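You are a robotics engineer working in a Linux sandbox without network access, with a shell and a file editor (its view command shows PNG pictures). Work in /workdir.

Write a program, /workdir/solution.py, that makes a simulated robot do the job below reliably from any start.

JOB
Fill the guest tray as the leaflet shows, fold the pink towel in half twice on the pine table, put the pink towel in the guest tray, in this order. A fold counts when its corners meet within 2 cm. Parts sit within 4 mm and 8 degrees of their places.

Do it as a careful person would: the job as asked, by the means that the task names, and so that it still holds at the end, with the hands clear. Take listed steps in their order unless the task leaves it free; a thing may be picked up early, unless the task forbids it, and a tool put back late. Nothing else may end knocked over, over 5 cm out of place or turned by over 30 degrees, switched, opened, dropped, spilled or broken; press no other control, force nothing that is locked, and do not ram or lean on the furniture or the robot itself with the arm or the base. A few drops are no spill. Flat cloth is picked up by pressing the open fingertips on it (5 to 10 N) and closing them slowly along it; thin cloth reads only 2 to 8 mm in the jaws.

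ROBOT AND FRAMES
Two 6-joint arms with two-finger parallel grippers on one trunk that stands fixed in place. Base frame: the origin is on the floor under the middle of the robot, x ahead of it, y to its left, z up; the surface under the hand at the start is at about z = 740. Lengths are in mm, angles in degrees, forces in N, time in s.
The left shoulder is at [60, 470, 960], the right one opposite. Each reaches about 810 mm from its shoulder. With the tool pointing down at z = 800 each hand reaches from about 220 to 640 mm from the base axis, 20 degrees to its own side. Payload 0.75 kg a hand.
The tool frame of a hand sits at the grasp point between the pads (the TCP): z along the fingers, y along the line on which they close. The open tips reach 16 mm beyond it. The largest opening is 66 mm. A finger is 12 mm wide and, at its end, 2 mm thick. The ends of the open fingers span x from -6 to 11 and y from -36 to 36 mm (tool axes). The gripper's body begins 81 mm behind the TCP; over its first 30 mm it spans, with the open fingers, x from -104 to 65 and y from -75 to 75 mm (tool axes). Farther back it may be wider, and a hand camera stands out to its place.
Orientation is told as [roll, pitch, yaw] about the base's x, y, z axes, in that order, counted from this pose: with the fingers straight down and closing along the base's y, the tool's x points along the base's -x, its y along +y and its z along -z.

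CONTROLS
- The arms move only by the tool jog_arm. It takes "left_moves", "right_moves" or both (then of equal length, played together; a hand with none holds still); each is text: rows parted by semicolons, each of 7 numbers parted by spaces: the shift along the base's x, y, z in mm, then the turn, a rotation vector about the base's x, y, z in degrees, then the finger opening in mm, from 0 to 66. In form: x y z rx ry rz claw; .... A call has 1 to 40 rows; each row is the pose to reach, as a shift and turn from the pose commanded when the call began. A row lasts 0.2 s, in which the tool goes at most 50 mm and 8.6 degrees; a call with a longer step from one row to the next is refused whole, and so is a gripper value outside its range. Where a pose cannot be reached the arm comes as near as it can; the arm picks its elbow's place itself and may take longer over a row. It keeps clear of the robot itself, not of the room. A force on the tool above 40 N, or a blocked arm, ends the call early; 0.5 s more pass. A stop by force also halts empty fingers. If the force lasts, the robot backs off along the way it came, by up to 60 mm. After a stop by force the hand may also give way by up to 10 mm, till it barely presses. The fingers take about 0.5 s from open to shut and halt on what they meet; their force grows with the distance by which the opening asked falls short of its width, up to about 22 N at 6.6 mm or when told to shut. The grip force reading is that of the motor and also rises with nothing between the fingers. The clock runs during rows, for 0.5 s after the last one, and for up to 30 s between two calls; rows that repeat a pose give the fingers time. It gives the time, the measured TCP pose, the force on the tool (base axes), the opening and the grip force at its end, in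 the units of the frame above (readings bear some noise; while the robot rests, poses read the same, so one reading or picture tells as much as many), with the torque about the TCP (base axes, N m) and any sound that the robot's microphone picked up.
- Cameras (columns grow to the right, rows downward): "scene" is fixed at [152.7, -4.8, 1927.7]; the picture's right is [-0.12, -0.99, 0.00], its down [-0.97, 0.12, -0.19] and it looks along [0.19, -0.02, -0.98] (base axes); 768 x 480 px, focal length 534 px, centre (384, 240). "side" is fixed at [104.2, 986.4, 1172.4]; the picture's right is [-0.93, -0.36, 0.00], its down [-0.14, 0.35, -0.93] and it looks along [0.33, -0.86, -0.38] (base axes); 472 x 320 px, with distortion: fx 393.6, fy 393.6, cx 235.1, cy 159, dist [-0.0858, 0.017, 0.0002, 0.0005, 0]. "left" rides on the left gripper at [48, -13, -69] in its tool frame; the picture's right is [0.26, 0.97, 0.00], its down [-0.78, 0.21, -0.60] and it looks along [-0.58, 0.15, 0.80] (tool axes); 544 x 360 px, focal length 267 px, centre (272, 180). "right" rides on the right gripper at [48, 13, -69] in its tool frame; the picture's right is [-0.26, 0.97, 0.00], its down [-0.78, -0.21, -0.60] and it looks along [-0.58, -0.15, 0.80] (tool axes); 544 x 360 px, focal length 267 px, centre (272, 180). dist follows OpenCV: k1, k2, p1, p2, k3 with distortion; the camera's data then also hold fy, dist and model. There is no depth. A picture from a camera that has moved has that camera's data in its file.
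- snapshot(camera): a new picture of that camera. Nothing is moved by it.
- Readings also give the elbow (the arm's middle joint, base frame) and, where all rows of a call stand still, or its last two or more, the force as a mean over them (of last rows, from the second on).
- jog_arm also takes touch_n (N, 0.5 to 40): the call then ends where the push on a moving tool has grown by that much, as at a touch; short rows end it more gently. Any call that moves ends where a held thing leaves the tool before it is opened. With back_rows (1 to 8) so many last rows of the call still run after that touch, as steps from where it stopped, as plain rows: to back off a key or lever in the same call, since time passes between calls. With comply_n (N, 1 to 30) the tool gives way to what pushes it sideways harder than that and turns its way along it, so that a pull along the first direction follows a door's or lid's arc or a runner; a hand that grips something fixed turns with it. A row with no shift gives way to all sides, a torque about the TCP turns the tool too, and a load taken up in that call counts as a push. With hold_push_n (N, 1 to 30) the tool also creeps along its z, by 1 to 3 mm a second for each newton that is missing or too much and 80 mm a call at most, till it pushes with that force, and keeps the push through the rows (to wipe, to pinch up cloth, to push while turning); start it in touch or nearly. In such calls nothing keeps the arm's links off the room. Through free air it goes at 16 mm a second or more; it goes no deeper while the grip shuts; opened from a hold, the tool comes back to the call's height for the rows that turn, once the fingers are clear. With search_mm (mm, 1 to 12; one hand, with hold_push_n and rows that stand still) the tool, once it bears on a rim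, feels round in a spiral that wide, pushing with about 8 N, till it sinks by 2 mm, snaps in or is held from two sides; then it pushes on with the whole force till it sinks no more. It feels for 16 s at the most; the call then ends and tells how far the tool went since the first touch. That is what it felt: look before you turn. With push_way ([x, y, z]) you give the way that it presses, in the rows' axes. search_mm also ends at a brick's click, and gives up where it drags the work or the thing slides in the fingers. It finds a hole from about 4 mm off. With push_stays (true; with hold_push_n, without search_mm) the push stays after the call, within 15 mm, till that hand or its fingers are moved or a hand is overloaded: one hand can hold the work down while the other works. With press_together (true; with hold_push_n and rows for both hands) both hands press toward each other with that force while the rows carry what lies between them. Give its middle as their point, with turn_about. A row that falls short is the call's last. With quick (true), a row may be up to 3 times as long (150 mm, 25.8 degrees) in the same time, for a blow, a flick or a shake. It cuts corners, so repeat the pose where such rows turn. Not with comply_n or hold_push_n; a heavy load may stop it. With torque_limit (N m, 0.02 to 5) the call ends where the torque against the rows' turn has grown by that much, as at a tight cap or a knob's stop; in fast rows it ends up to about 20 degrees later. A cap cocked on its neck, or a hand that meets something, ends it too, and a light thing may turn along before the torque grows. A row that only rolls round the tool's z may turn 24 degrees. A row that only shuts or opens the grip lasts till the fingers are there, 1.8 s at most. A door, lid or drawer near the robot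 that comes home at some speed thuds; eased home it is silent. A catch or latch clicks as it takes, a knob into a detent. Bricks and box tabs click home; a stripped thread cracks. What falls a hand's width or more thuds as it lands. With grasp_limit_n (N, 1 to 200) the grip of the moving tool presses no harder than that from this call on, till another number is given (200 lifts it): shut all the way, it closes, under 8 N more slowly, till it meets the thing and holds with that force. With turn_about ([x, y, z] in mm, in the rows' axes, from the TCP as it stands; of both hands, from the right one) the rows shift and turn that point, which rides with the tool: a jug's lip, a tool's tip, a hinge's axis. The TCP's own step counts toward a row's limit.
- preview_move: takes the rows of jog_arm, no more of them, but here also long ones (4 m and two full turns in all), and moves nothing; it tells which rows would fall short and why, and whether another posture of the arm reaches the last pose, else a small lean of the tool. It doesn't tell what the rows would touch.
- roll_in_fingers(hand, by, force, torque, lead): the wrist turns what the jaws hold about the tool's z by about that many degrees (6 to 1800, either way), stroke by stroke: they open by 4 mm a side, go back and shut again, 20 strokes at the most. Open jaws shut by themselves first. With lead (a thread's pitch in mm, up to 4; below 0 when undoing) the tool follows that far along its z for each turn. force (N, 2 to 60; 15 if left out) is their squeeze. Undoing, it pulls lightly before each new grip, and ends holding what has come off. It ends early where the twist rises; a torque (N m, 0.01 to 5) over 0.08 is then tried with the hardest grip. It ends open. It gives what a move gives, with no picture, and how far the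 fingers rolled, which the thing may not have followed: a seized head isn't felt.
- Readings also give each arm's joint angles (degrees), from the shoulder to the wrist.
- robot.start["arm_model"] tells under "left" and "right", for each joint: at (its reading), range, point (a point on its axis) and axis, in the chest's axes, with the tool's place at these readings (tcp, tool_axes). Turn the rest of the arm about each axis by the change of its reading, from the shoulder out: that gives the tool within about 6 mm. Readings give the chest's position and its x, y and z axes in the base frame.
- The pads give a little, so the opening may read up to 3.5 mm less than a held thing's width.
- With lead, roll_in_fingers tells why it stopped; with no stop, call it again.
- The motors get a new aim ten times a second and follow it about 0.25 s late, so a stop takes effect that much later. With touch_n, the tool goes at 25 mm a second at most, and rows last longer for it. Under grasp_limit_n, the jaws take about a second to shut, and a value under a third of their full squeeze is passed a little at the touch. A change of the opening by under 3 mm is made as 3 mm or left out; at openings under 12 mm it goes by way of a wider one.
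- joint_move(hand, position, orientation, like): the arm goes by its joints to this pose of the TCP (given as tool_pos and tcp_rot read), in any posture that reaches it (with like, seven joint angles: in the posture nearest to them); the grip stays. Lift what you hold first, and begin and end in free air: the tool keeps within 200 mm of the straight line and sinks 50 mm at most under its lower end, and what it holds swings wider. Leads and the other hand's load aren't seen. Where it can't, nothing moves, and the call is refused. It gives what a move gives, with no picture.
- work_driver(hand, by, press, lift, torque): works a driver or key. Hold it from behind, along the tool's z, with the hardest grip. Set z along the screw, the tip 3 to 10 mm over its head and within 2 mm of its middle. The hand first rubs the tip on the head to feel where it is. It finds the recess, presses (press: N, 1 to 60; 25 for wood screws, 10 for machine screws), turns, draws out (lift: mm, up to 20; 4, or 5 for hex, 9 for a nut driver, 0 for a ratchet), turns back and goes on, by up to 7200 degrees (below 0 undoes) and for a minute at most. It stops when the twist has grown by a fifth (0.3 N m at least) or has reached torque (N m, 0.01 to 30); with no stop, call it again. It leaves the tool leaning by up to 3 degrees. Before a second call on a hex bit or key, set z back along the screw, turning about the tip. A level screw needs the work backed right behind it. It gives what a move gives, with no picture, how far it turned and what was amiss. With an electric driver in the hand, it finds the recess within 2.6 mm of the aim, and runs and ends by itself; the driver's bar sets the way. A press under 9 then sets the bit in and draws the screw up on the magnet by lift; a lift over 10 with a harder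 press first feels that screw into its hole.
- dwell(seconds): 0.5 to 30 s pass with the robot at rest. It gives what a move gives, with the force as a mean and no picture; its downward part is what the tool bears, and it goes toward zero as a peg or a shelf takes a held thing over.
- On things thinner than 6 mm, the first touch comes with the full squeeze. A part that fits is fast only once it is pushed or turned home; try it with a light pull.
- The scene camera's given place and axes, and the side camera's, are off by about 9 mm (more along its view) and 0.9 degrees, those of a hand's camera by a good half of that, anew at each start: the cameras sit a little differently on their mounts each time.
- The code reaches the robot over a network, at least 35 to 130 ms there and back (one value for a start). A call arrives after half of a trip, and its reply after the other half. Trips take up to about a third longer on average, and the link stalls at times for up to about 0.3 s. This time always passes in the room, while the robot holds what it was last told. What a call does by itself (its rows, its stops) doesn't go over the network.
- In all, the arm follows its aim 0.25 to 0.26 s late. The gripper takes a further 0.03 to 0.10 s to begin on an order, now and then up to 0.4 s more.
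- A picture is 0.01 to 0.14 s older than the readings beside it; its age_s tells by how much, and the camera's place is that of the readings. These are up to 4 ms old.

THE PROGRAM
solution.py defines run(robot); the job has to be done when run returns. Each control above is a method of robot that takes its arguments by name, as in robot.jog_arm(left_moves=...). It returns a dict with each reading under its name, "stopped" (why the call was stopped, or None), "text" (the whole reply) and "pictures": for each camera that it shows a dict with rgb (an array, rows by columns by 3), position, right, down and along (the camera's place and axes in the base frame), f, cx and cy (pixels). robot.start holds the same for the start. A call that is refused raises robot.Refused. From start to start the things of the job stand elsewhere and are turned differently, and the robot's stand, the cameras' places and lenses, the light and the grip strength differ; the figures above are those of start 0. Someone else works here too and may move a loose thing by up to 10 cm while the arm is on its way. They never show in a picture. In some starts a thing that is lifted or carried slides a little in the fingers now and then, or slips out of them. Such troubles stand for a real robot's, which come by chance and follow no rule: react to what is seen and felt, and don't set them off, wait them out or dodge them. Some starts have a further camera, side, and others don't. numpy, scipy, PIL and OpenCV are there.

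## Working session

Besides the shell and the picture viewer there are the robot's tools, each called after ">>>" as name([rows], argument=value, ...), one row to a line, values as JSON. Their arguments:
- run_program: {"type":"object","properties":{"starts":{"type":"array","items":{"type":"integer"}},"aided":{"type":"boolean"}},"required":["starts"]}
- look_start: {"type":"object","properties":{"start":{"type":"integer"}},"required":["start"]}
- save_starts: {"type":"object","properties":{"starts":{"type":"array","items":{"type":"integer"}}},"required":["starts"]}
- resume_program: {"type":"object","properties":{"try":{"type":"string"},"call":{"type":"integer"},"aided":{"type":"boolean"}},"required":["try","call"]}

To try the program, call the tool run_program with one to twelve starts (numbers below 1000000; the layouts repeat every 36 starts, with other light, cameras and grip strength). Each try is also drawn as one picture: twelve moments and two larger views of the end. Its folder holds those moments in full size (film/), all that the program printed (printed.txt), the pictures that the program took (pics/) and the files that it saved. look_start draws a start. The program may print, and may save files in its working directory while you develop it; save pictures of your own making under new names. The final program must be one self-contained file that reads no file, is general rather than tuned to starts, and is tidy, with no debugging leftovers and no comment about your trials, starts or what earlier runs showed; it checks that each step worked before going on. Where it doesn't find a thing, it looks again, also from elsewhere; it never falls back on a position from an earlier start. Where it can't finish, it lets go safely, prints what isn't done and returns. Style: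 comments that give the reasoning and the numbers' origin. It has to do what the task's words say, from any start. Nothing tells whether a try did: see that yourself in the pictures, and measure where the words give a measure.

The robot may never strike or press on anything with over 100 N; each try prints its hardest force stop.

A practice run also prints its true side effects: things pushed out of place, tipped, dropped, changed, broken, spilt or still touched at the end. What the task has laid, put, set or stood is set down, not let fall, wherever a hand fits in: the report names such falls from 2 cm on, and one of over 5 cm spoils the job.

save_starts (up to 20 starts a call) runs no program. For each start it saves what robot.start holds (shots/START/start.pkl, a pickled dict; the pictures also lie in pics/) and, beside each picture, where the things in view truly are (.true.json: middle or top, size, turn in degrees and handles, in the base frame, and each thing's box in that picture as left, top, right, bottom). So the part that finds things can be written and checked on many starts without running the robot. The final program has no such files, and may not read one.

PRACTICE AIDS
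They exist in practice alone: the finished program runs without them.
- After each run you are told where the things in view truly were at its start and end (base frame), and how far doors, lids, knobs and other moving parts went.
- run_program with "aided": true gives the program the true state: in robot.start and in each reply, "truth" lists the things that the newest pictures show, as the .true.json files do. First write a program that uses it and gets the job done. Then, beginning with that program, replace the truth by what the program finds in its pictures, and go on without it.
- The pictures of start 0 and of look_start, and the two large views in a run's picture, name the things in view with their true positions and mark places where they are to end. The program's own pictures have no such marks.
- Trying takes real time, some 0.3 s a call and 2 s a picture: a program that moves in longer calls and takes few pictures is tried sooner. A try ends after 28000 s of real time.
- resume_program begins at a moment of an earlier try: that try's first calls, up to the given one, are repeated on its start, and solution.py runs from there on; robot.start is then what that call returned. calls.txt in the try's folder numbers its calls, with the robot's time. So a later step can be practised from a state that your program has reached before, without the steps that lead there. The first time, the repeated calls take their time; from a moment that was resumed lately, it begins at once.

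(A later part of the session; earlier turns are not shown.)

View /workdir/view/a.png

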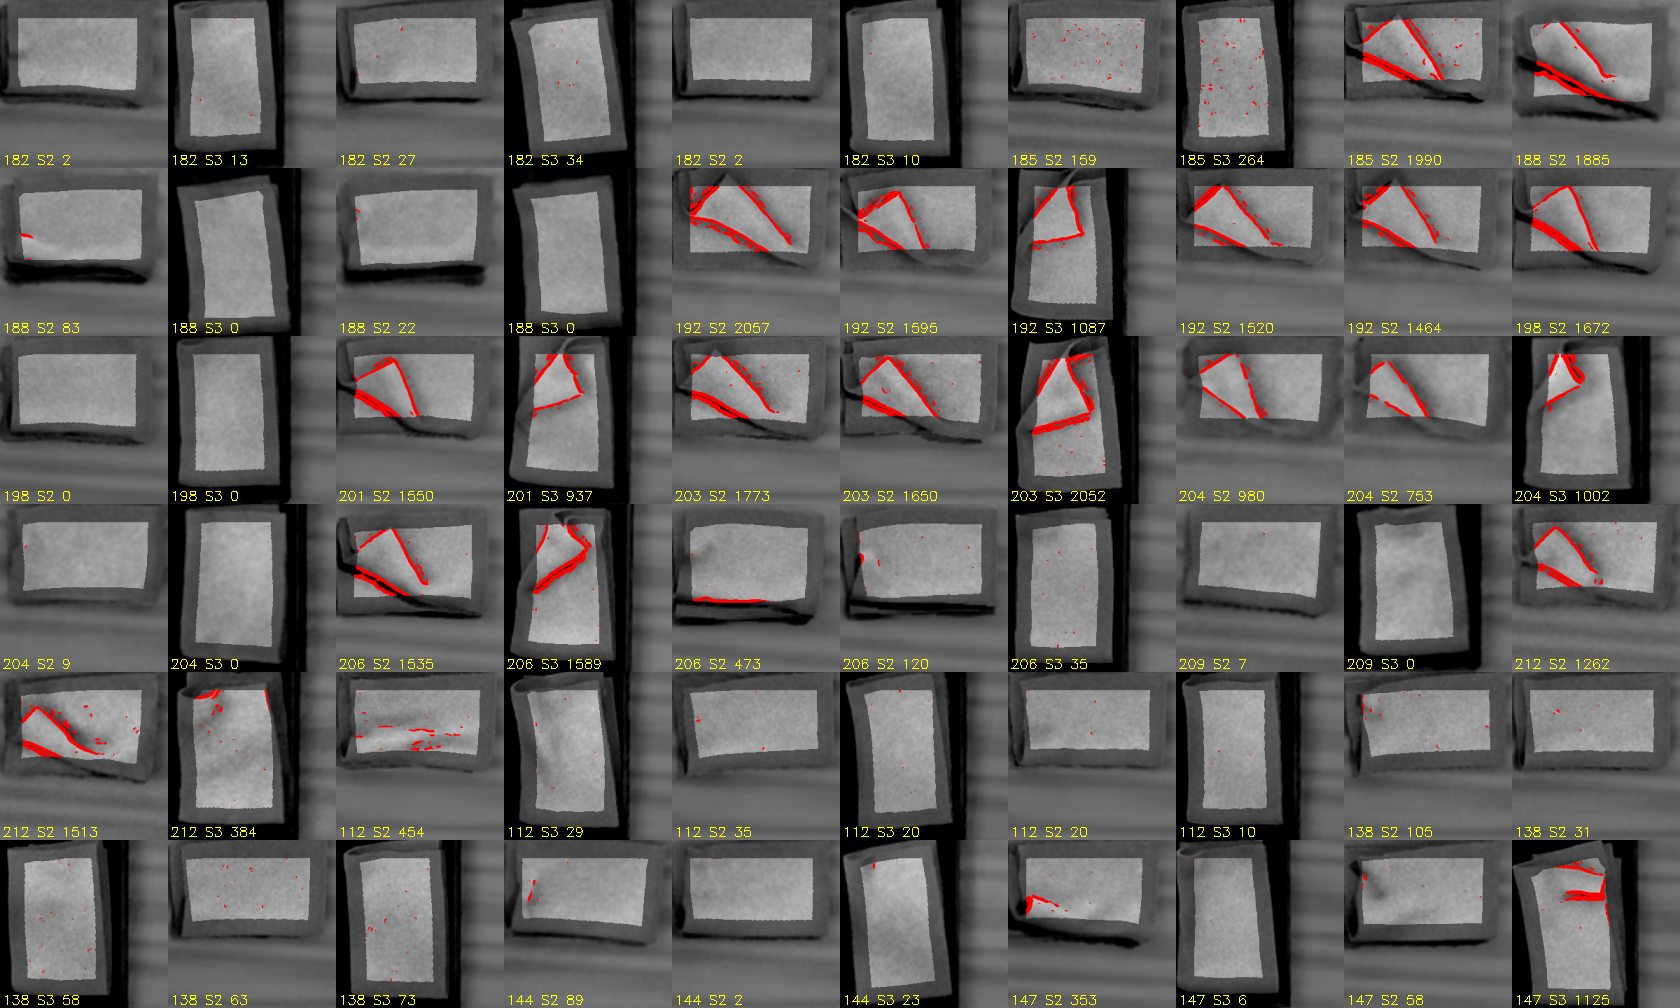

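```bash
cd /workdir; ls src dev; wc -l src/*.py; cat src/70_towel.py
```

```text
dev:
base.py
brief.sh
build.sh
cal_dish.py
cal_dish2.py
cal_tray.py
cal_tray2.py
col.py
col2.py
corners078.pkl
crop.py
ears.py
ed.py
endcheck.py
exp1.py
exp10.py
exp11.py
exp12.py
exp13.py
exp14.py
exp15.py
exp16.py
exp17.py
exp18.py
exp19.py
exp2.py
exp20.py
exp21.py
exp22.py
exp23.py
exp24.py
exp25.py
exp26.py
exp27.py
exp28.py
exp29.py
exp3.py
exp30.py
exp31.py
exp32.py
exp33.py
exp34.py
exp35.py
exp4.py
exp5.py
exp6.py
exp7.py
exp8.py
exp9.py
fits.py
fs.py
hooks.py
hp.py
jt.py
jt2.py
jt3.py
last.py
last.sh
leaf.py
lg.sh
lp.py
lq.py
lr.py
lv.py
main.py
main2.py
mont.py
mv.py
near.py
off.py
offt.py
pc.py
pics.py
pin.py
pk.py
reg.py
replay.py
rp.py
sc.py
sc2.py
sc3.py
sc4.py
sc5.py
sc6.py
sc7.py
show.py
sl.py
sp.py
src_0130
src_0150
src_0320
src_0435
src_0540
src_0755
src_0845
src_1045
src_1050
st.py
stops.py
story.sh
sw.py
t1.py
t10.py
t11.py
t12.py
t13.py
t14.py
t15.py
t16.py
t17.py
t18.py
t19.py
t2.py
t20.py
t21.py
t22.py
t23.py
t24.py
t25.py
t26.py
t27.py
t28.py
t29.py
t3.py
t30.py
t31.py
t32.py
t33.py
t34.py
t35.py
t36.py
t37.py
t38.py
t39.py
t4.py
t40.py
t41.py
t42.py
t5.py
t6.py
t7.py
t8.py
t9.py
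tc.py
tile.py
tl.sh
tl5.sh
top.py
tr.py
trace.py
tri.sh
ts.py
tw.py
tw2.py
vis.py

src:
10_motion.py
20_shapes.py
30_vision.py
40_table.py
50_parts.py
60_cloth.py
70_towel.py
80_run.py
   355 src/10_motion.py
    75 src/20_shapes.py
   523 src/30_vision.py
   174 src/40_table.py
   468 src/50_parts.py
   155 src/60_cloth.py
   607 src/70_towel.py
    23 src/80_run.py
  2380 total


# --------------------------------------------------------------------------
# Spreading, folding and stowing the towel
# --------------------------------------------------------------------------

TIPS = np.array([2.5, 0.0, TIP])         # the middle between the fingertips, in tool axes
# The towel is strung out along this x, from where it hangs to where the left hand ends.
STRING_X, HANG_Y, STRING_END = 390.0, -10.0, 480.0
# How far inside a tip or an edge the inner finger pins the cloth. Less slips out.
STRIP_DEPTH, EDGE_DEPTH, TIP_DEPTH = 30.0, 38.0, 40.0
# How far along an edge from its corner one layer is held, and the packet. Held
# nearer to its middle, the packet hangs straighter, but its corners droop and are tucked in.
BESIDE, ASIDE = 20.0, 43.0
# The pinch of the packet, told for one corner of the outer fingertip: how far inside the edge and how high it
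# is, the opening, and the tool's lean, tilt and yaw. An edge clings to the tip that pushes it, and pushed along
# the table it would crumple. So the tip goes the way of a page being turned, toward the waiting inner finger.
PAGE_PUSH = [(depth, 1, OPEN, 24, 0, 8) for depth in (-20, -20, -20, -20, -20, -13, -6, 0, 5, 9, 9)]
# The lowest layer lies only on the very end of the tip. Tilting about the one corner puts the other 6 mm over it.
PAGE_TURN = [(11, 10, 60, 20, 0, 10), (14, 20, 55, 15, 0, 12), (19, 28, 50, 12, 3, 14), (25, 32, 45, 10, 10, 16),
             (29, 33, 42, 10, 18, 16), (31, 34, 40, 10, 26, 16), (32, 34, 38, 10, 35, 14), (32, 34, 35, 10, 35, 7),
             (32, 34, 30, 10, 35, 0), (33, 34, 22, 10, 35, 0), *((34, 34, opening, 10, 35, 0) for opening in (14, 5, 0, 0))]
PAGE_BACK = [(*row, 10, 35, 0) for row in ((33, 35, 10), (30, 35, 22), (24, 33, 36), (15, 28, 48), (7, 24, 56))]
HANG_LEAN = 28
MEET = 20.0                              # the job's measure for a fold
V=dict(landr=29,landl=35,ry=-6,ly=-8,aside=40,depth=36,in2=29,h2=20,brush=28,rim=3,thick=9.7,swerve=20,drag=20)


def tips(hand):
    return hand.place + hand.axes @ TIPS


def over(spot, axes, height, opening=0.0):
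    """The pose with the fingertips round a spot, the lower one so high over the table."""
    lowest = (np.vstack([finger_section(side, opening, 0) for side in (-1, 1)]) @ axes[2]).min()
    return at_height(spot - axes @ TIPS, TABLE_Z + height - lowest), axes


def leant(axes, inward, lean):
    """These tool axes, with the fingers pointing so much more inward."""
    return rot_vec(lean * np.cross(inward, UP)) @ axes


def page_pose(edge, inward, row):
    """The pose for a row of the packet's pinch, at an edge that lies so."""
    depth, height, opening, lean, tilt, yaw = row
    axes = rot_z(yaw) @ leant(tool_axes(heading(inward) - 90, tilt, 180), inward, lean)
    corner = edge + depth * inward + 5 * np.cross(inward, UP) + (height + 0.7) * UP
    return corner - axes @ finger_section(1, opening, 0)[2], axes, opening


def page_held(edge, inward, further, higher, lean=HANG_LEAN):
    """The pose that holds the packet's end so much further in and higher up than it was pinched."""
    depth, height, opening, _, tilt, yaw = PAGE_TURN[-1]
    return page_pose(edge, inward, (depth + further, height + higher, opening, lean, tilt, yaw))


class Spoilt(Failed):
    """A fold has come out badly, and only spreading the towel again helps."""


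class Stance:
    """Where a hand holds cloth, with the jaws closing along `inward`. The fingers
    point that way by one of the `leans`, the first if possible. With flip = -1
    the cloth has been turned over, so that the fingers have changed sides."""

    def __init__(self, spot, inward, leans, flip=1, opening=0.0, height=0.0):
        self.spot, self.inward, self.leans, self.flip = spot, inward, leans, flip
        self.opening, self.height = opening, height

    def axes(self, way, tilt, lean):
        return leant(tool_axes(heading(self.inward) + 90 * way * self.flip, tilt), self.inward, lean)


class Folder:
    """The towel begins as a heap, in which no corner can be told. But the lowest
    point of a hanging cloth is a corner, and the lowest point when it hangs by
    a corner is the opposite one. From those two it is spread, then folded."""

    def __init__(self, table):
        self.table, self.rig, self.world = table, table.rig, table.world
        self.folds = 0                       # 3 once it has been laid in the tray
        self.centre = None                   # of the towel, as last seen lying
        # The folds cover three corners: the two at the strip's right end, and the upper one at its left end,
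        # which is kept as its distance from the lower one along the end.
        self.lowest, self.second, self.skew = None, None, 0.0
        self.rounds = self.mishaps = 0       # the latter counts failed rounds in a row

    @property
    def home(self):
        """Where the near right corner is to lie: within both hands' reach, and clear of the tray."""
        return np.array([320.0, max(-8, self.table.tray.corners()[:, 1].max() + 80), TABLE_Z])

    # ---- holding cloth

    def strain(self, hand, pose, opening, heights):
        """How hard a pose is on the wrist; infinite if it is out of reach or something is in the way."""
        # The robot keeps its hands off its own platform, which ends at x = 250.
        if not (hand.can_reach(*pose) and hand.can_reach(*raised(pose, 40))) or (pose[0] - 60 * pose[1][:, 2])[0] < 256:
            return np.inf
        if self.table.clearance(gripper_points(hand, opening), raised(pose, 1), heights) < 0:
            return np.inf
        q = hand.joints(*pose) - hand.zero
        return 0.03 * abs(q[5]) + 0.5 * np.maximum([abs(q[5]) - 145, 50 - q[2], 25 - q[4], abs(q[3]) - 80], 0).sum()

    def choose(self, hand, *stances):
        """The cheapest tool axes for one hold through these stances, and their cost. A tilt
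        about the closing line gains reach; it is the same in all, or the cloth would be wrung."""
        heights, best = self.table.heights(heap=0), (np.inf, None)
        for tilt, way in sorted(itertools.product(range(-44, 45, 4), (1, -1)), key=lambda pair: abs(pair[0])):
            cost, chosen = abs(tilt), []
            for stance in stances:
                if cost < best[0]:
                    options = [(abs(lean - stance.leans[0]), stance.axes(way, tilt, lean)) for lean in stance.leans]
                    more, axes = min(((more + self.strain(hand, over(stance.spot, axes, stance.height, stance.opening),
                                                          stance.opening, heights), axes) for more, axes in options),
                                     key=lambda pair: pair[0])
                    cost, chosen = cost + more, chosen + [axes]
            if cost < best[0]:
                best = (cost, chosen)
        return best

    def plan(self, hand, *stances):
        cost, chosen = self.choose(hand, *stances)
        if cost == np.inf:
            raise Failed("the towel lies out of the %s hand's reach" % hand.name)
        log('  plan',hand.name,'cost %.0f'%cost,[(round(np.degrees(np.arcsin(a[:,2]@s.inward))),np.int32(hand.joints(*over(s.spot,a,0))).tolist()) for a,s in zip(chosen,stances)])
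        return chosen

    def pinch(self, holds, depth, opening, force=7.0, under=0.0):
        """The inner finger pins the cloth so deep inside an edge, while the outer one
        sweeps over the table and lifts the edge against it. Each hand's hold is
        the edge, the way inward, and the tool's axes. Layers so thick `under` it are left lying."""
        rig = self.rig
        rows = {hand: [(*over(edge + (depth - abs(axes[:, 1] @ inward) * width / 2) * inward, axes, 1 + under, width), width)
                       for width in np.linspace(opening, 0, 9)] for hand, (edge, inward, axes) in holds.items()}
        self.table.travel({hand: (*raised(poses[0], 45), poses[0][2]) for hand, poses in rows.items()}, 20)
        for hand, poses in rows.items():
            rig.approach(hand, raised(poses[0], 3))
        # Five rows give the push time to find the table, whose height is known to 3 mm.
        rig.play({hand: poses[:1] * 4 + poses + poses[-1:] for hand, poses in rows.items()}, False,
                 hold_push_n=force, push_way=[0, 0, -1])
        rig.expect({})
        if any(hand.opening for hand in rows):
            rig.grip({hand: 0 for hand in rows}, 3)
        log('  closed',[(h.width,round((tips(h)-e)@u),round(tips(h)[2]-740)) for h,(e,u,s) in holds.items()])
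        for hand in rows:
            rig.jump(hand, *raised(hand.pose(), 30))
        self.check(*rows)

    def check(self, *hands):
        """One layer reads 2.2 mm or more in the jaws."""
        if self.rig.stopped:
            raise Failed(self.rig.stopped)
        for hand in hands:
            if hand.width < 1.0:
                raise Failed("the %s hand has lost the towel" % hand.name)

    def haul(self, paths, step=28.0):
        self.rig.move(paths, step, free=False)
        self.check(*paths)
        self.rig.expect({hand: path[-1] for hand, path in paths.items()})

    def release(self, outward, brush=22):
        """The pinch in reverse: the inner finger stays, and the cloth unrolls after the outer one."""
        self.rig.play({hand: [(at_height(hand.place + way * opening / 2, hand.place[2] + abs(hand.axes[2, 1]) * opening / 2),
                               hand.axes, opening) for opening in (11, 22, 33, 44)] for hand, way in outward.items()}, False)
        # On its way out, the inner finger brushes down a flap that has stayed upright.
        self.rig.move({hand: [(hand.place + brush * way + 2 * UP, hand.axes), (hand.place + (brush + 8) * way + 60 * UP, hand.axes)]
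                       for hand, way in outward.items()}, 15, free=False)

    def inspect(self, goals):
        """Measure each hand's corner from close by, with the wrist as it will be at work. Returns the views."""
        self.table.travel({hand: (*self.table.look_pose(hand, corner.place + 30 * corner.inward, axes, 190), OPEN)
                           for hand, (corner, axes) in goals.items()}, 20)
        views = {hand: self.world.look(hand.name) for hand in goals}
        for hand, (corner, _) in goals.items():
            was=corner.place
            corner.fit(views[hand], 20)
            n=corner.fit(views[hand], 8)
            log('  inspect',hand.name,n,corner.place-was,cerr(corner))
            if n < (1 if self.mishaps else 2):
                raise Failed("a corner of the towel is not where it was")
        return views

    def stack(self, hand, corner, axes=DOWN):
        """The corners that show in a stack of them, the top one first."""
        return corner.layers(self.inspect({hand: (corner, axes)})[hand])

    def demand(self, corners, within):
        """Make sure that these corners meet. If they do not, the towel is to be spread out anew."""
        seen(self,corners)
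        if gap(corners) > within:
            raise Spoilt("its corners lie %.0f mm apart" % gap(corners))

    # ---- spreading

    def take_tip(self, hand, shape, ways, under=0.0):
        """Pinch the outline's farthest point in the first of these ways that the hand
        can reach. Returns whether there was one."""
        for way in ways:
            tip, inward = shape.tip(toward(way))
            cost, chosen = self.choose(hand, Stance(tip + 10 * inward, inward, (5, 10, 15, 20), opening=56))
            if cost < np.inf:
                log('  take',hand.name,tip,heading(inward),'cost %.0f'%cost)
                self.pinch({hand: (tip, inward, chosen[0])}, TIP_DEPTH, 56, under=under)
                return True
        return False

    def take_ridge(self, hand, shape):
        """Press both fingers on the cloth, well inside its outline, and shut them evenly.
        A sweep from the edge would drag the tray along. Returns whether a place was in reach."""
        inside = CELL * ndimage.distance_transform_edt(self.table.towel & (self.table.heights(heap=0, margin=20) < TABLE_Z + BOARD_Z))
        for least, turn in itertools.product((0.9, 0.5), 50 * self.rounds + np.arange(0, 180, 45)):
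            spots = GROUND[inside > least * inside.max()]
            for spot in spots[np.argsort(np.linalg.norm(spots - hand.shoulder, axis=1))[:1]]:
                cost, chosen = self.choose(hand, Stance(spot, toward(turn), (0,), opening=OPEN, height=BOARD_Z + 2))
                if cost < np.inf:
                    log('  ridge',spot,turn)
                    pose = over(spot, chosen[0], HEAP_HEIGHT, OPEN)
                    self.table.travel({hand: (*pose, OPEN)}, 20)
                    # The push finds the cloth at 16 mm/s or more, which takes up to 20 rows.
                    openings = [OPEN] * 21 + [*np.linspace(OPEN, 0, 12)]
                    for _ in range(4):    # the robot breaks off where a rising fold falls back
                        self.rig.play({hand: [(*pose, opening) for opening in openings]}, False, hold_push_n=8, push_way=[0, 0, -1])
                        if not self.rig.stopped:
                            break
                        pose, openings = hand.pose(), np.linspace(hand.width, 0, 9)
                    self.rig.jump(hand, *raised(hand.pose(), 30))
                    self.check(hand)
                    return True
        return False

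    def fetch(self, shape):
        """What lies on the tray, or out of the left hand's reach, the right one brings to the middle of the table."""
< truncated lines 412-521 >
...de * LEFT})
        self.pinch({taker: (edge, inward, taking)}, TIP_DEPTH, 56)
        self.lay_out({taker: laying, keeper: keeper.axes}, LENGTH - 60, (510, 70), (520, 25))
        self.release({taker: -end.inward, keeper: keeper.side * LEFT})

    # ---- folding

    def home_corners(self):
        """The two near corners as they are meant to lie."""
        return {self.rig.right: Corner(self.home, [LEFT, AHEAD], LAYER),
                self.rig.left: Corner(self.home + LENGTH * LEFT, [AHEAD, -LEFT], LAYER)}

    @staticmethod
    def near_edge(hand, corner):
        """Where a hand holds the near edge beside its corner, and the way into the cloth there."""
        return corner.beside(0 if hand.side < 0 else 1, BESIDE)

    def landing(self, hand, corner):
        """Where a hand lets go of a corner, so that it falls on this one."""
        edge, inward = self.near_edge(hand, corner)
        inside, leftward = (V['landl'], V['ly']) if hand is self.rig.left else (V['landr'], V['ry'])
        return Stance(edge + inside * inward + leftward * LEFT, inward, (-15, -10), height=16)

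    def first_stances(self, hand, corner):
        edge, inward = self.near_edge(hand, corner)
        return Stance(edge + 14 * inward, inward, (5, 9), opening=48), self.landing(hand, self.home_corners()[hand])

    def first_fold(self, held):
        """Pick the towel up by the corners of a long edge, lay half of it down, and bring
        those corners back onto the other two. That makes a strip along y."""
        rig = self.rig
        plans = {hand: self.plan(hand, *self.first_stances(hand, corner)) for hand, corner in held.items()}
        seen = {hand: corner.place for hand, corner in held.items()}
        self.inspect({hand: (corner, plans[hand][0]) for hand, corner in held.items()})
        self.pinch({hand: (*self.near_edge(hand, corner), plans[hand][0]) for hand, corner in held.items()}, EDGE_DEPTH, 48)
        axes, span = {hand: plans[hand][1] for hand in rig.hands}, norm(tips(rig.left) - tips(rig.right)) - 10
        for _ in range(3):
            self.lay_out(axes, span, (495, 100))
            shape, lower = Shape(self.world.look("scene")), self.home_corners()
            ok=[shape.has(corner, 45) or shape.hides(corner) for corner in lower.values()]
            show(self.table,'half %s %s'%(ok,[(c.place,round(c.gap),cerr(c)) for c in lower.values()]))
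            if all(ok) and self.long_edge(lower):
                break
        else:
            raise Failed("the towel does not hang flat")
        for hand in rig.hands:    # the scene camera errs here as it did at the corners now held
            lower[hand].place = lower[hand].place + held[hand].place - seen[hand]
        # The hands stop short, where the lower corners still show, since those may have been dragged.
        self.haul({hand: [over(self.landing(hand, corner).spot + short * AHEAD, axes[hand], height)
                          for short, height in ((90, 92), (60, 66), (35, 38))] for hand, corner in lower.items()}, 20)
        for hand, corner in lower.items():
            was=corner.place
            n=corner.fit(self.world.look(hand.name), 16, (44, 80) if hand is rig.left else (80, 44))
            log('  hover',hand.name,n,corner.place-was,cerr(corner))
        ends = {hand: self.landing(hand, corner) for hand, corner in lower.items()}
        self.haul({hand: [over(end.spot, axes[hand], end.height + more) for more in (10, 0)] for hand, end in ends.items()}, 12)
        log('  landed',[(np.round(h.place-over(e.spot,axes[h],e.height)[0],1).tolist(),h.width) for h,e in ends.items()]); show(self.table,'landed')
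        self.release({hand: -end.inward for hand, end in ends.items()})
        self.lowest = lower[rig.right]

    def turn_over(self, hand, goal):
        """Swing the held end of the strip through an arch, a little lower than half the strip is long."""
        start, path = tips(hand), []
        for t in np.linspace(0, 1, 15)[1:]:
            done = (1 - np.cos(np.pi * t)) / 4 + t / 2
            path.append(over(start + done * (goal[0] + goal[1] @ TIPS - start), hand.between(hand.pose(), goal, done)[1],
                             150 * np.sin(np.pi * t) + 20 + 16 * t))
        self.rig.play({hand: path}, False)
        self.check(hand)

    def second_fold(self, corners):
        """The left end goes onto the right one. Only the left hand reaches both."""
        left, right = self.rig.hands
        self.second = self.stack(right, corners[0])[0]
        self.demand([self.lowest.place, self.second], MEET)
        self.table.park(right)

        def stances(middle):
            # The inner layer has the shorter way round the fold and comes out 15 mm longer. Each end gets half of that.
            (edge, inward), (along, back) = corners[3].beside(0, V['aside']), self.lowest.edges[::-1]
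            return (Stance(edge + 10 * inward, inward, (14,), opening=44),
                    Stance(middle + (V['aside'] - 4 - self.skew / 2) * along + V['in2'] * back, back, (15, 10, 5, 0, -5, -10), -1, height=V['h2']))

        taking, laying = self.plan(left, *stances(corners[0].place))
        middle = self.stack(left, corners[0], laying).mean(0)
        ends = self.stack(left, corners[3], taking)
        self.skew = (ends[0] - ends[3]) @ corners[3].edges[0]
        self.demand(ends, MEET)
        source, target = stances(middle)
        taking, laying = self.plan(left, source, target)
        self.pinch({left: (*corners[3].beside(0, V['aside']), taking)}, V['depth'], V['depth'] + 14, 5)
        self.turn_over(left, over(target.spot, laying, 0))
        self.haul({left: [over(target.spot, laying, target.height)]}, 8)
        log('  landed',left.place-over(target.spot,laying,target.height)[0],left.width)
        self.release({left: -target.inward}, V['brush'])

    # ---- stowing

    def open_end(self):
        """Where the packet is taken, and the way into it, turned as far as the wrist needs."""
        edge, heights = self.lowest.place + ASIDE * self.lowest.edges[1] - V['rim'] * LEFT, self.table.heights(heap=0)
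        for angle in min(heading(self.lowest.edges[0]), 95) - np.arange(0, 16, 3):
            poses = [page_pose(edge, toward(angle), row) for row in (PAGE_PUSH[0], PAGE_TURN[1])]
            if all(self.strain(self.rig.right, pose[:2], pose[2], heights) < np.inf for pose in poses):
                return edge, toward(angle)
        raise Spoilt("it lies out of the right hand's reach")

    def take_packet(self):
        """Get all four layers of the open end between the right hand's fingers, and let the packet hang."""
        rig, right = self.rig, self.rig.right
        edge, inward = self.open_end()
        push = [page_pose(edge, inward, row) for row in PAGE_PUSH]
        self.table.travel({right: (*raised(push[0], 45), OPEN)}, 20)
        rig.approach(right, raised(push[0], 3))
        # The tip has to meet the lowest layer, 6 mm thick, so it is pressed on the table.
        rig.play({right: push}, False, hold_push_n=3, push_way=[0, 0, -1])
        edge = edge + (right.place[2] - push[-1][0][2] + 1) * UP
        log('  pushed rim %.0f dz %.1f'%(rim(edge,inward),edge[2]-740))
        rig.play({right: [page_pose(edge, inward, row) for row in PAGE_TURN]}, False)
        stage(self,'closed')
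        self.check(right)
        self.haul({right: [page_held(edge, inward, 25, 56, 14)]}, 20)
        # With the end lifted, the table shows where it lay, unless a layer has stayed there.
        view = self.world.look("right")
        below = [edge + depth * inward + aside * np.cross(inward, UP) + LAYER * UP for depth in (25, 30, 35) for aside in range(-20, 6, 5)]
        stayed = sample(view.likeness("pink"), view.project(below)).mean()
        log('  lifted',right.width,'stayed %.2f'%stayed,'MISS'*bool(missed()),stack())
        # Four layers read 8 to 9 mm, and more if one is doubled back.
        if stayed > 0.35 or right.width > V['thick']:
            self.haul({right: [page_held(edge, inward, 0, 0, 10)]}, 12)
            self.turn_down(edge, inward)
            raise Spoilt("its layers did not come evenly between the fingers")
        self.haul({right: [page_held(edge, inward, 100, 228)]}, 22)

    def turn_down(self, edge, inward):
        """Let the held end fall back after the outer finger, and draw the hand off."""
        right = self.rig.right
        self.rig.play({right: [page_pose(edge, inward, row) for row in PAGE_BACK]}, False)
        self.rig.move({right: [(right.place - back * inward + up * UP, right.axes) for back, up in ((18, 6), (30, 60))]}, 12, free=False)

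    def lay_packet(self, edge, inward):
        """Lay the hanging packet down briskly, fold first, so that its open end comes to lie at this edge."""
        right = self.rig.right
        # Held off its middle, it hangs askew. So the sweep begins further to the right.
        aside = V['swerve'] * np.cross(inward, UP)
        # The hand draws back as fast as it sinks, and drags the packet a little. Slack would rise in a hump.
        d=V['drag']
        sweep = [page_held(edge + share * aside, inward, further+d, higher) for further, higher, share
                 in ((165, 223, 1), (120, 163, 1), (75, 118, 0.7), (45, 83, 0.4), (25, 58, 0.2))]
        self.haul({right: sweep[:1]}, 22)
        self.rig.robot.dwell(seconds=1)
        stage(self,'hang')
        self.rig.play({right: sweep[1:]}, False, quick=True)
        self.haul({right: [page_held(edge, inward, 5, 20, 16), page_held(edge, inward, 0, 0, 10)]}, 20)
        stage(self,'laid')
        self.turn_down(edge, inward)

    def stow(self, corner):
        """Take the packet by its open end, which locks the corners together, and lay it along the bay."""
        shown = self.stack(self.rig.right, corner)
        third = shown[0] + self.skew * corner.edges[1] - 6 * corner.edges[0]
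        self.demand([self.lowest.place, self.second, third, *shown], MEET - 3)
        self.take_packet()
        place, axes = self.table.tray.pose()
        # The end falls 4 mm beyond its aim.
        self.lay_packet(place + axes @ (TOWEL_BAY[0] + [4 - LENGTH / 4, WIDTH / 4 - 2 - ASIDE, 1]), level(axes[:, 0]))

    # ---- judging, and the next step

    @staticmethod
    def long_edge(corners):
        one, other = corners.values()
        return bool(one and other) and abs(norm(one.place - other.place) - LENGTH) < 28

    @staticmethod
    def measures(shape, corners, length, width):
        """Whether the towel lies as a rectangle of this size along y and x, with all four corners."""
        if None in corners:
            return False
        sides = [norm(corners[k].place - corners[k - 1].place) for k in range(4)]
        log('  sides',np.int32(sides),'area %.2f'%(shape.area/length/width))
        return (max(abs(sides[0] - length), abs(sides[2] - length) - 15, abs(sides[1] - width), abs(sides[3] - width)) < 22
                and 0.93 < shape.area / (length * width) < 1.2)

    def check_stowed(self, shape):
        """It has to lie within the bay's walls, with its corners together."""
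        place, axes = self.table.tray.pose()
        inside = ((shape.outline - place) @ axes - TOWEL_BAY[0])[:, :2]
        log('  inside',inside.min(0),inside.max(0),'area %.2f'%(shape.area / (LENGTH * WIDTH / 4)))
        if (np.abs(inside) > TOWEL_BAY[1] + 12).any() or not 0.9 < shape.area / (LENGTH * WIDTH / 4) < 1.4:
            raise Spoilt("it does not lie flat in the tray")
        near = inside[(inside @ [-1, 1]).argmax()]
        corner = Corner(place + axes @ (TOWEL_BAY[0] + [*near, 0]), [level(axes[:, 0]), level(-axes[:, 1])], 4 * LAYER)
        self.demand(self.stack(self.rig.right, corner, tool_axes(heading(axes[:, 0]))), MEET)

    def step(self, shape):
        """Do what comes next for the towel as it lies. Returns whether the work is done."""
        left, right = self.rig.hands
        corners = shape.corners(LAYER * 2 ** min(self.folds, 2))
        show(self.table,'STEP folds %d area %.2f %s'%(self.folds,shape.area/LENGTH/WIDTH,[c and round(c.gap) for c in corners]))
        if self.mishaps > 2:                 # as it lies, it is no use trying again
            corners = [None] * 4
        near = {right: corners[0], left: corners[3]}
        if self.folds == 3 and self.mishaps <= 2:
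            self.check_stowed(shape)
            return True
        if self.folds == 2 and self.measures(shape, corners, LENGTH / 2 + 8, WIDTH / 2 + 8):
            checkpoint('fold2_%d'%self.rounds,self)
            self.stow(corners[0])
            self.folds = 3
        elif self.folds == 1 and self.measures(shape, corners, LENGTH, WIDTH / 2 + 4):
            checkpoint('fold1_%d'%self.rounds,self)
            self.second_fold(corners)
            self.folds = 2
        elif (shape.area > 0.7 * LENGTH * WIDTH and self.long_edge(near)
              and all(self.choose(hand, *self.first_stances(hand, corner))[0] < np.inf for hand, corner in near.items())):
            checkpoint('flat_%d'%self.rounds,self)
            self.folds = 0
            self.first_fold(near)
            self.folds = 1
        else:
            self.spread(shape)
        return False

    def recover(self):
        """After a mishap: lay down what is still held."""
        for hand in self.rig.hands:
            if hand.opening == 0 and hand.width < 1.0:
                self.rig.grip({hand: 40})
                self.rig.move({hand: [raised(hand.pose(), 50)]}, 20)
        holding = [hand for hand in self.rig.hands if hand.opening == 0]
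        for hand in holding:
            high = tips(hand)[2] > TABLE_Z + 70
            if high:
                self.put_down(hand, np.array([STRING_X + 30, 150 + 130 * hand.side, TABLE_Z]))
            else:
                self.rig.move({hand: [over(tips(hand), hand.axes, 8)]}, 10, free=False)
                self.release({hand: level(self.centre - tips(hand)) * -1})

    def find(self):
        """The towel's shape as the scene camera shows it, or else a hand's."""
        view = self.table.overview()
        self.table.follow(view, self.table.tray)
        for view in itertools.chain([view], self.table.tour()):
            with contextlib.suppress(Failed):
                return Shape(view)
        raise Failed("the towel is not to be seen")

    def work(self):
        trouble = "it does not come to lie as it should"
        for self.rounds in range(60):
            shape = self.find()
            self.centre = shape.outline.mean(0)
            try:
                if self.step(shape):
                    return
                self.mishaps = 0
            except Failed as failure:
                trouble, self.mishaps = str(failure), 3 if isinstance(failure, Spoilt) else (self.mishaps + 1) % 4
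                log('FAILED',trouble)
                with contextlib.suppress(Failed):
                    self.recover()
        raise Failed("the towel is not %s: %s" % ("folded" if self.folds < 2 else "in the tray", trouble))
```

```bash
cd /workdir; sed -n 210,330p src/70_towel.py; cat src/80_run.py
```

```text
    def take_ridge(self, hand, shape):
        """Press both fingers on the cloth, well inside its outline, and shut them evenly.
        A sweep from the edge would drag the tray along. Returns whether a place was in reach."""
        inside = CELL * ndimage.distance_transform_edt(self.table.towel & (self.table.heights(heap=0, margin=20) < TABLE_Z + BOARD_Z))
        for least, turn in itertools.product((0.9, 0.5), 50 * self.rounds + np.arange(0, 180, 45)):
            spots = GROUND[inside > least * inside.max()]
            for spot in spots[np.argsort(np.linalg.norm(spots - hand.shoulder, axis=1))[:1]]:
                cost, chosen = self.choose(hand, Stance(spot, toward(turn), (0,), opening=OPEN, height=BOARD_Z + 2))
                if cost < np.inf:
                    log('  ridge',spot,turn)
                    pose = over(spot, chosen[0], HEAP_HEIGHT, OPEN)
                    self.table.travel({hand: (*pose, OPEN)}, 20)
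                    # The push finds the cloth at 16 mm/s or more, which takes up to 20 rows.
                    openings = [OPEN] * 21 + [*np.linspace(OPEN, 0, 12)]
                    for _ in range(4):    # the robot breaks off where a rising fold falls back
                        self.rig.play({hand: [(*pose, opening) for opening in openings]}, False, hold_push_n=8, push_way=[0, 0, -1])
                        if not self.rig.stopped:
                            break
                        pose, openings = hand.pose(), np.linspace(hand.width, 0, 9)
                    self.rig.jump(hand, *raised(hand.pose(), 30))
                    self.check(hand)
                    return True
        return False

    def fetch(self, shape):
        """What lies on the tray, or out of the left hand's reach, the right one brings to the middle of the table."""
        right = self.rig.right
        if not (not self.on_tray(shape) and self.take_tip(right, shape, range(90, 450, 45))
                or self.take_ridge(right, shape) or self.take_tip(right, shape, range(90, 450, 45))):
            raise Failed("the towel lies out of reach")
        # It is lifted clear of the bottles before it goes sideways.
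        self.haul({right: [raised(right.pose(), 200), over(right.place, tool_axes(right.bearing(right.place), 25), 480)]})
        self.put_down(right, np.array([STRING_X, 110, TABLE_Z]))

    def on_tray(self, shape):
        inside = (shape.outline - self.table.tray.place) @ self.table.tray.pose()[1]
        return (np.abs(inside[:, :2]) < TRAY_HALF - 20).all(1).any()

    def put_down(self, hand, spot):
        axes = tool_axes(hand.bearing(spot), 30)
        self.rig.move({hand: [over(spot, axes, height) for height in (max(tips(hand)[2] - TABLE_Z, 50), 50)]}, 28, free=False)
        self.rig.grip({hand: 40}, 2)
        self.rig.move({hand: [raised(hand.pose(), 70)]}, 20)

    def string_out(self):
        """Let the towel hang from the left hand, and lay it down as a rope along y."""
        left = self.rig.left
        top, end = np.array([STRING_X, HANG_Y, TABLE_Z + DIAGONAL + 35]), np.array([STRING_X, STRING_END, TABLE_Z + 25])
        hanging, upright = tool_axes(left.bearing(top), 20), tool_axes(0)
        self.haul({left: [raised(left.pose(), 150), (top, hanging)]}, 35)
        self.rig.robot.dwell(seconds=1)
        self.haul({left: [(top - 25 * UP, hanging), (top + 330 * LEFT - 400 * UP, upright), (end, upright)]})

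    def take_diagonal(self, shape):
        """Get two opposite corners into the hands. Returns how much cloth is between them."""
        left, right = self.rig.hands
        # After a failed round it lies along y. Taken by its ends again, it would keep the same tangle.
        first = 180 + (35, -20, 0, 20, -35)[self.rounds % 5] if self.rounds else 125
        # Folded, it is taken by its top corner alone.
        folded, self.folds = self.folds, 0
        first, under = {1: (135, LAYER), 2: (225, 3 * LAYER)}.get(folded, (first, 0))
        if self.on_tray(shape) or not self.take_tip(left, shape, first + np.arange(0, 360, 30), under):
            self.fetch(shape)
            raise Failed("the towel had to be fetched")
        for _ in range(4):
            self.string_out()
            shape = Shape(self.world.look("scene"))
            length = norm((shape.tip(-LEFT)[0] - tips(left))[:2])
            show(self.table,'strung %.0f'%length)
            if length > DIAGONAL - TIP_DEPTH - 25:
                if not self.take_tip(right, shape, [-90]):
                    break
                return length - TIP_DEPTH
            self.release({left: LEFT})
            if not self.take_tip(left, shape, [-90]):
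                break
        raise Failed("no two opposite corners of the towel were found")

    def pair(self, axes, x, height, span):
        """A pose for each hand, so far apart along y, over the towel's place."""
        middle = self.home[1] + LENGTH / 2
        return {hand: over(np.array([x, middle + hand.side * span / 2, 0]), axes[hand], height) for hand in self.rig.hands}

    def haul_pair(self, axes, *legs):
        poses = [self.pair(axes, *leg) for leg in legs]
        self.haul({hand: [pose[hand] for pose in poses] for hand in self.rig.hands})

    def swing_pair(self, axes, *rows):
        poses = [self.pair(axes, *row) for row in rows]
        self.rig.play({hand: [pose[hand] for pose in poses] for hand in self.rig.hands}, False, quick=True)
        self.check(*self.rig.hands)

    def lay_out(self, axes, span, *legs):
        """Let the towel hang between the hands, just clear of the table, then sweep it away from the
        robot and go on through these (x, height). At 325 mm/s the lower edge trails; slowly, it tucks under."""
        if tips(self.rig.left)[2] < TABLE_Z + 200:
            self.haul_pair(axes, (410, 200, span - 20))
        self.haul_pair(axes, (340, 335, span - 15), (260, 330, span), (255, 290, span))
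        self.rig.robot.dwell(seconds=1)
        self.swing_pair(axes, *((x, height, span) for x, height in ((320, 245), (385, 200), (440, 165), (475, 142), (495, 130))))
        self.haul_pair(axes, *((x, height, span) for x, height in legs))

    def lay_triangles(self, span):
        """Laid down by its diagonal, the towel is two triangles, one partly on the other. Returns
        the upper one's apex, and the hand whose corner shares a short edge with that."""
        rig, (left, right) = self.rig, self.rig.hands
        axes = {left: tool_axes(0, 5), right: tool_axes(0, 20)}
        for slack in (90, 200):
            # Slack and a shake let both triangles drop; taut, they would stay rolled up.
            self.haul_pair(axes, (420, 250, span - 110), (410, 380 + slack / 3, span - slack))
            self.swing_pair(axes, *((410 + x, 380 + slack / 3 + z, span - slack) for x, z in ([(60, -40)] * 2 + [(-50, 30)] * 2) * 2 + [(0, 0)]))
            self.lay_out(axes, span - 10, (515, 80), (530, 35))
            shape = Shape(self.world.look("scene"))
            apexes = {hand: shape.tip(toward(180 - 35 * hand.side))[0] for hand in rig.hands}
            show(self.table,'triangle')
            for hand in shape.uppermost(apexes):
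                edges = np.array([at_height(tips(other), TABLE_Z) - apexes[hand] for other in (self.partner(hand), hand)])
                apex = Corner(apexes[hand], unit(edges), LAYER)
                ok=shape.has(apex,20)
                log('  apex',hand.name,np.int32(np.linalg.norm(edges, axis=1)),ok,round(apex.gap),cerr(apex))
                if ok and (np.abs(np.linalg.norm(edges, axis=1) - [LENGTH - 45, WIDTH - 50]) < [60, 100]).all():


# --------------------------------------------------------------------------
# The job
# --------------------------------------------------------------------------

def run(robot):
    table = Table(robot)
    filler, folder = Filler(table), Folder(table)
    nothing = "the tray is not filled, and the towel is neither folded nor in the tray"
    # The last step only looks, unless the towel has disturbed a part.
    for step, worker, undone in ((table.survey, filler, nothing), (filler.fill, filler, nothing),
                                 (folder.work, folder, "the towel does not lie folded in the tray"),
                                 (filler.fill, filler, "a part has left its place in the tray")):
        try:
            step()
        except Failed as failure:
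            with contextlib.suppress(Failed):
                worker.recover()
                table.park()
            print("Not done: %s (%s)." % (undone, failure))
            return
    print("Done: the tray is filled, and the folded towel lies in it.")
```

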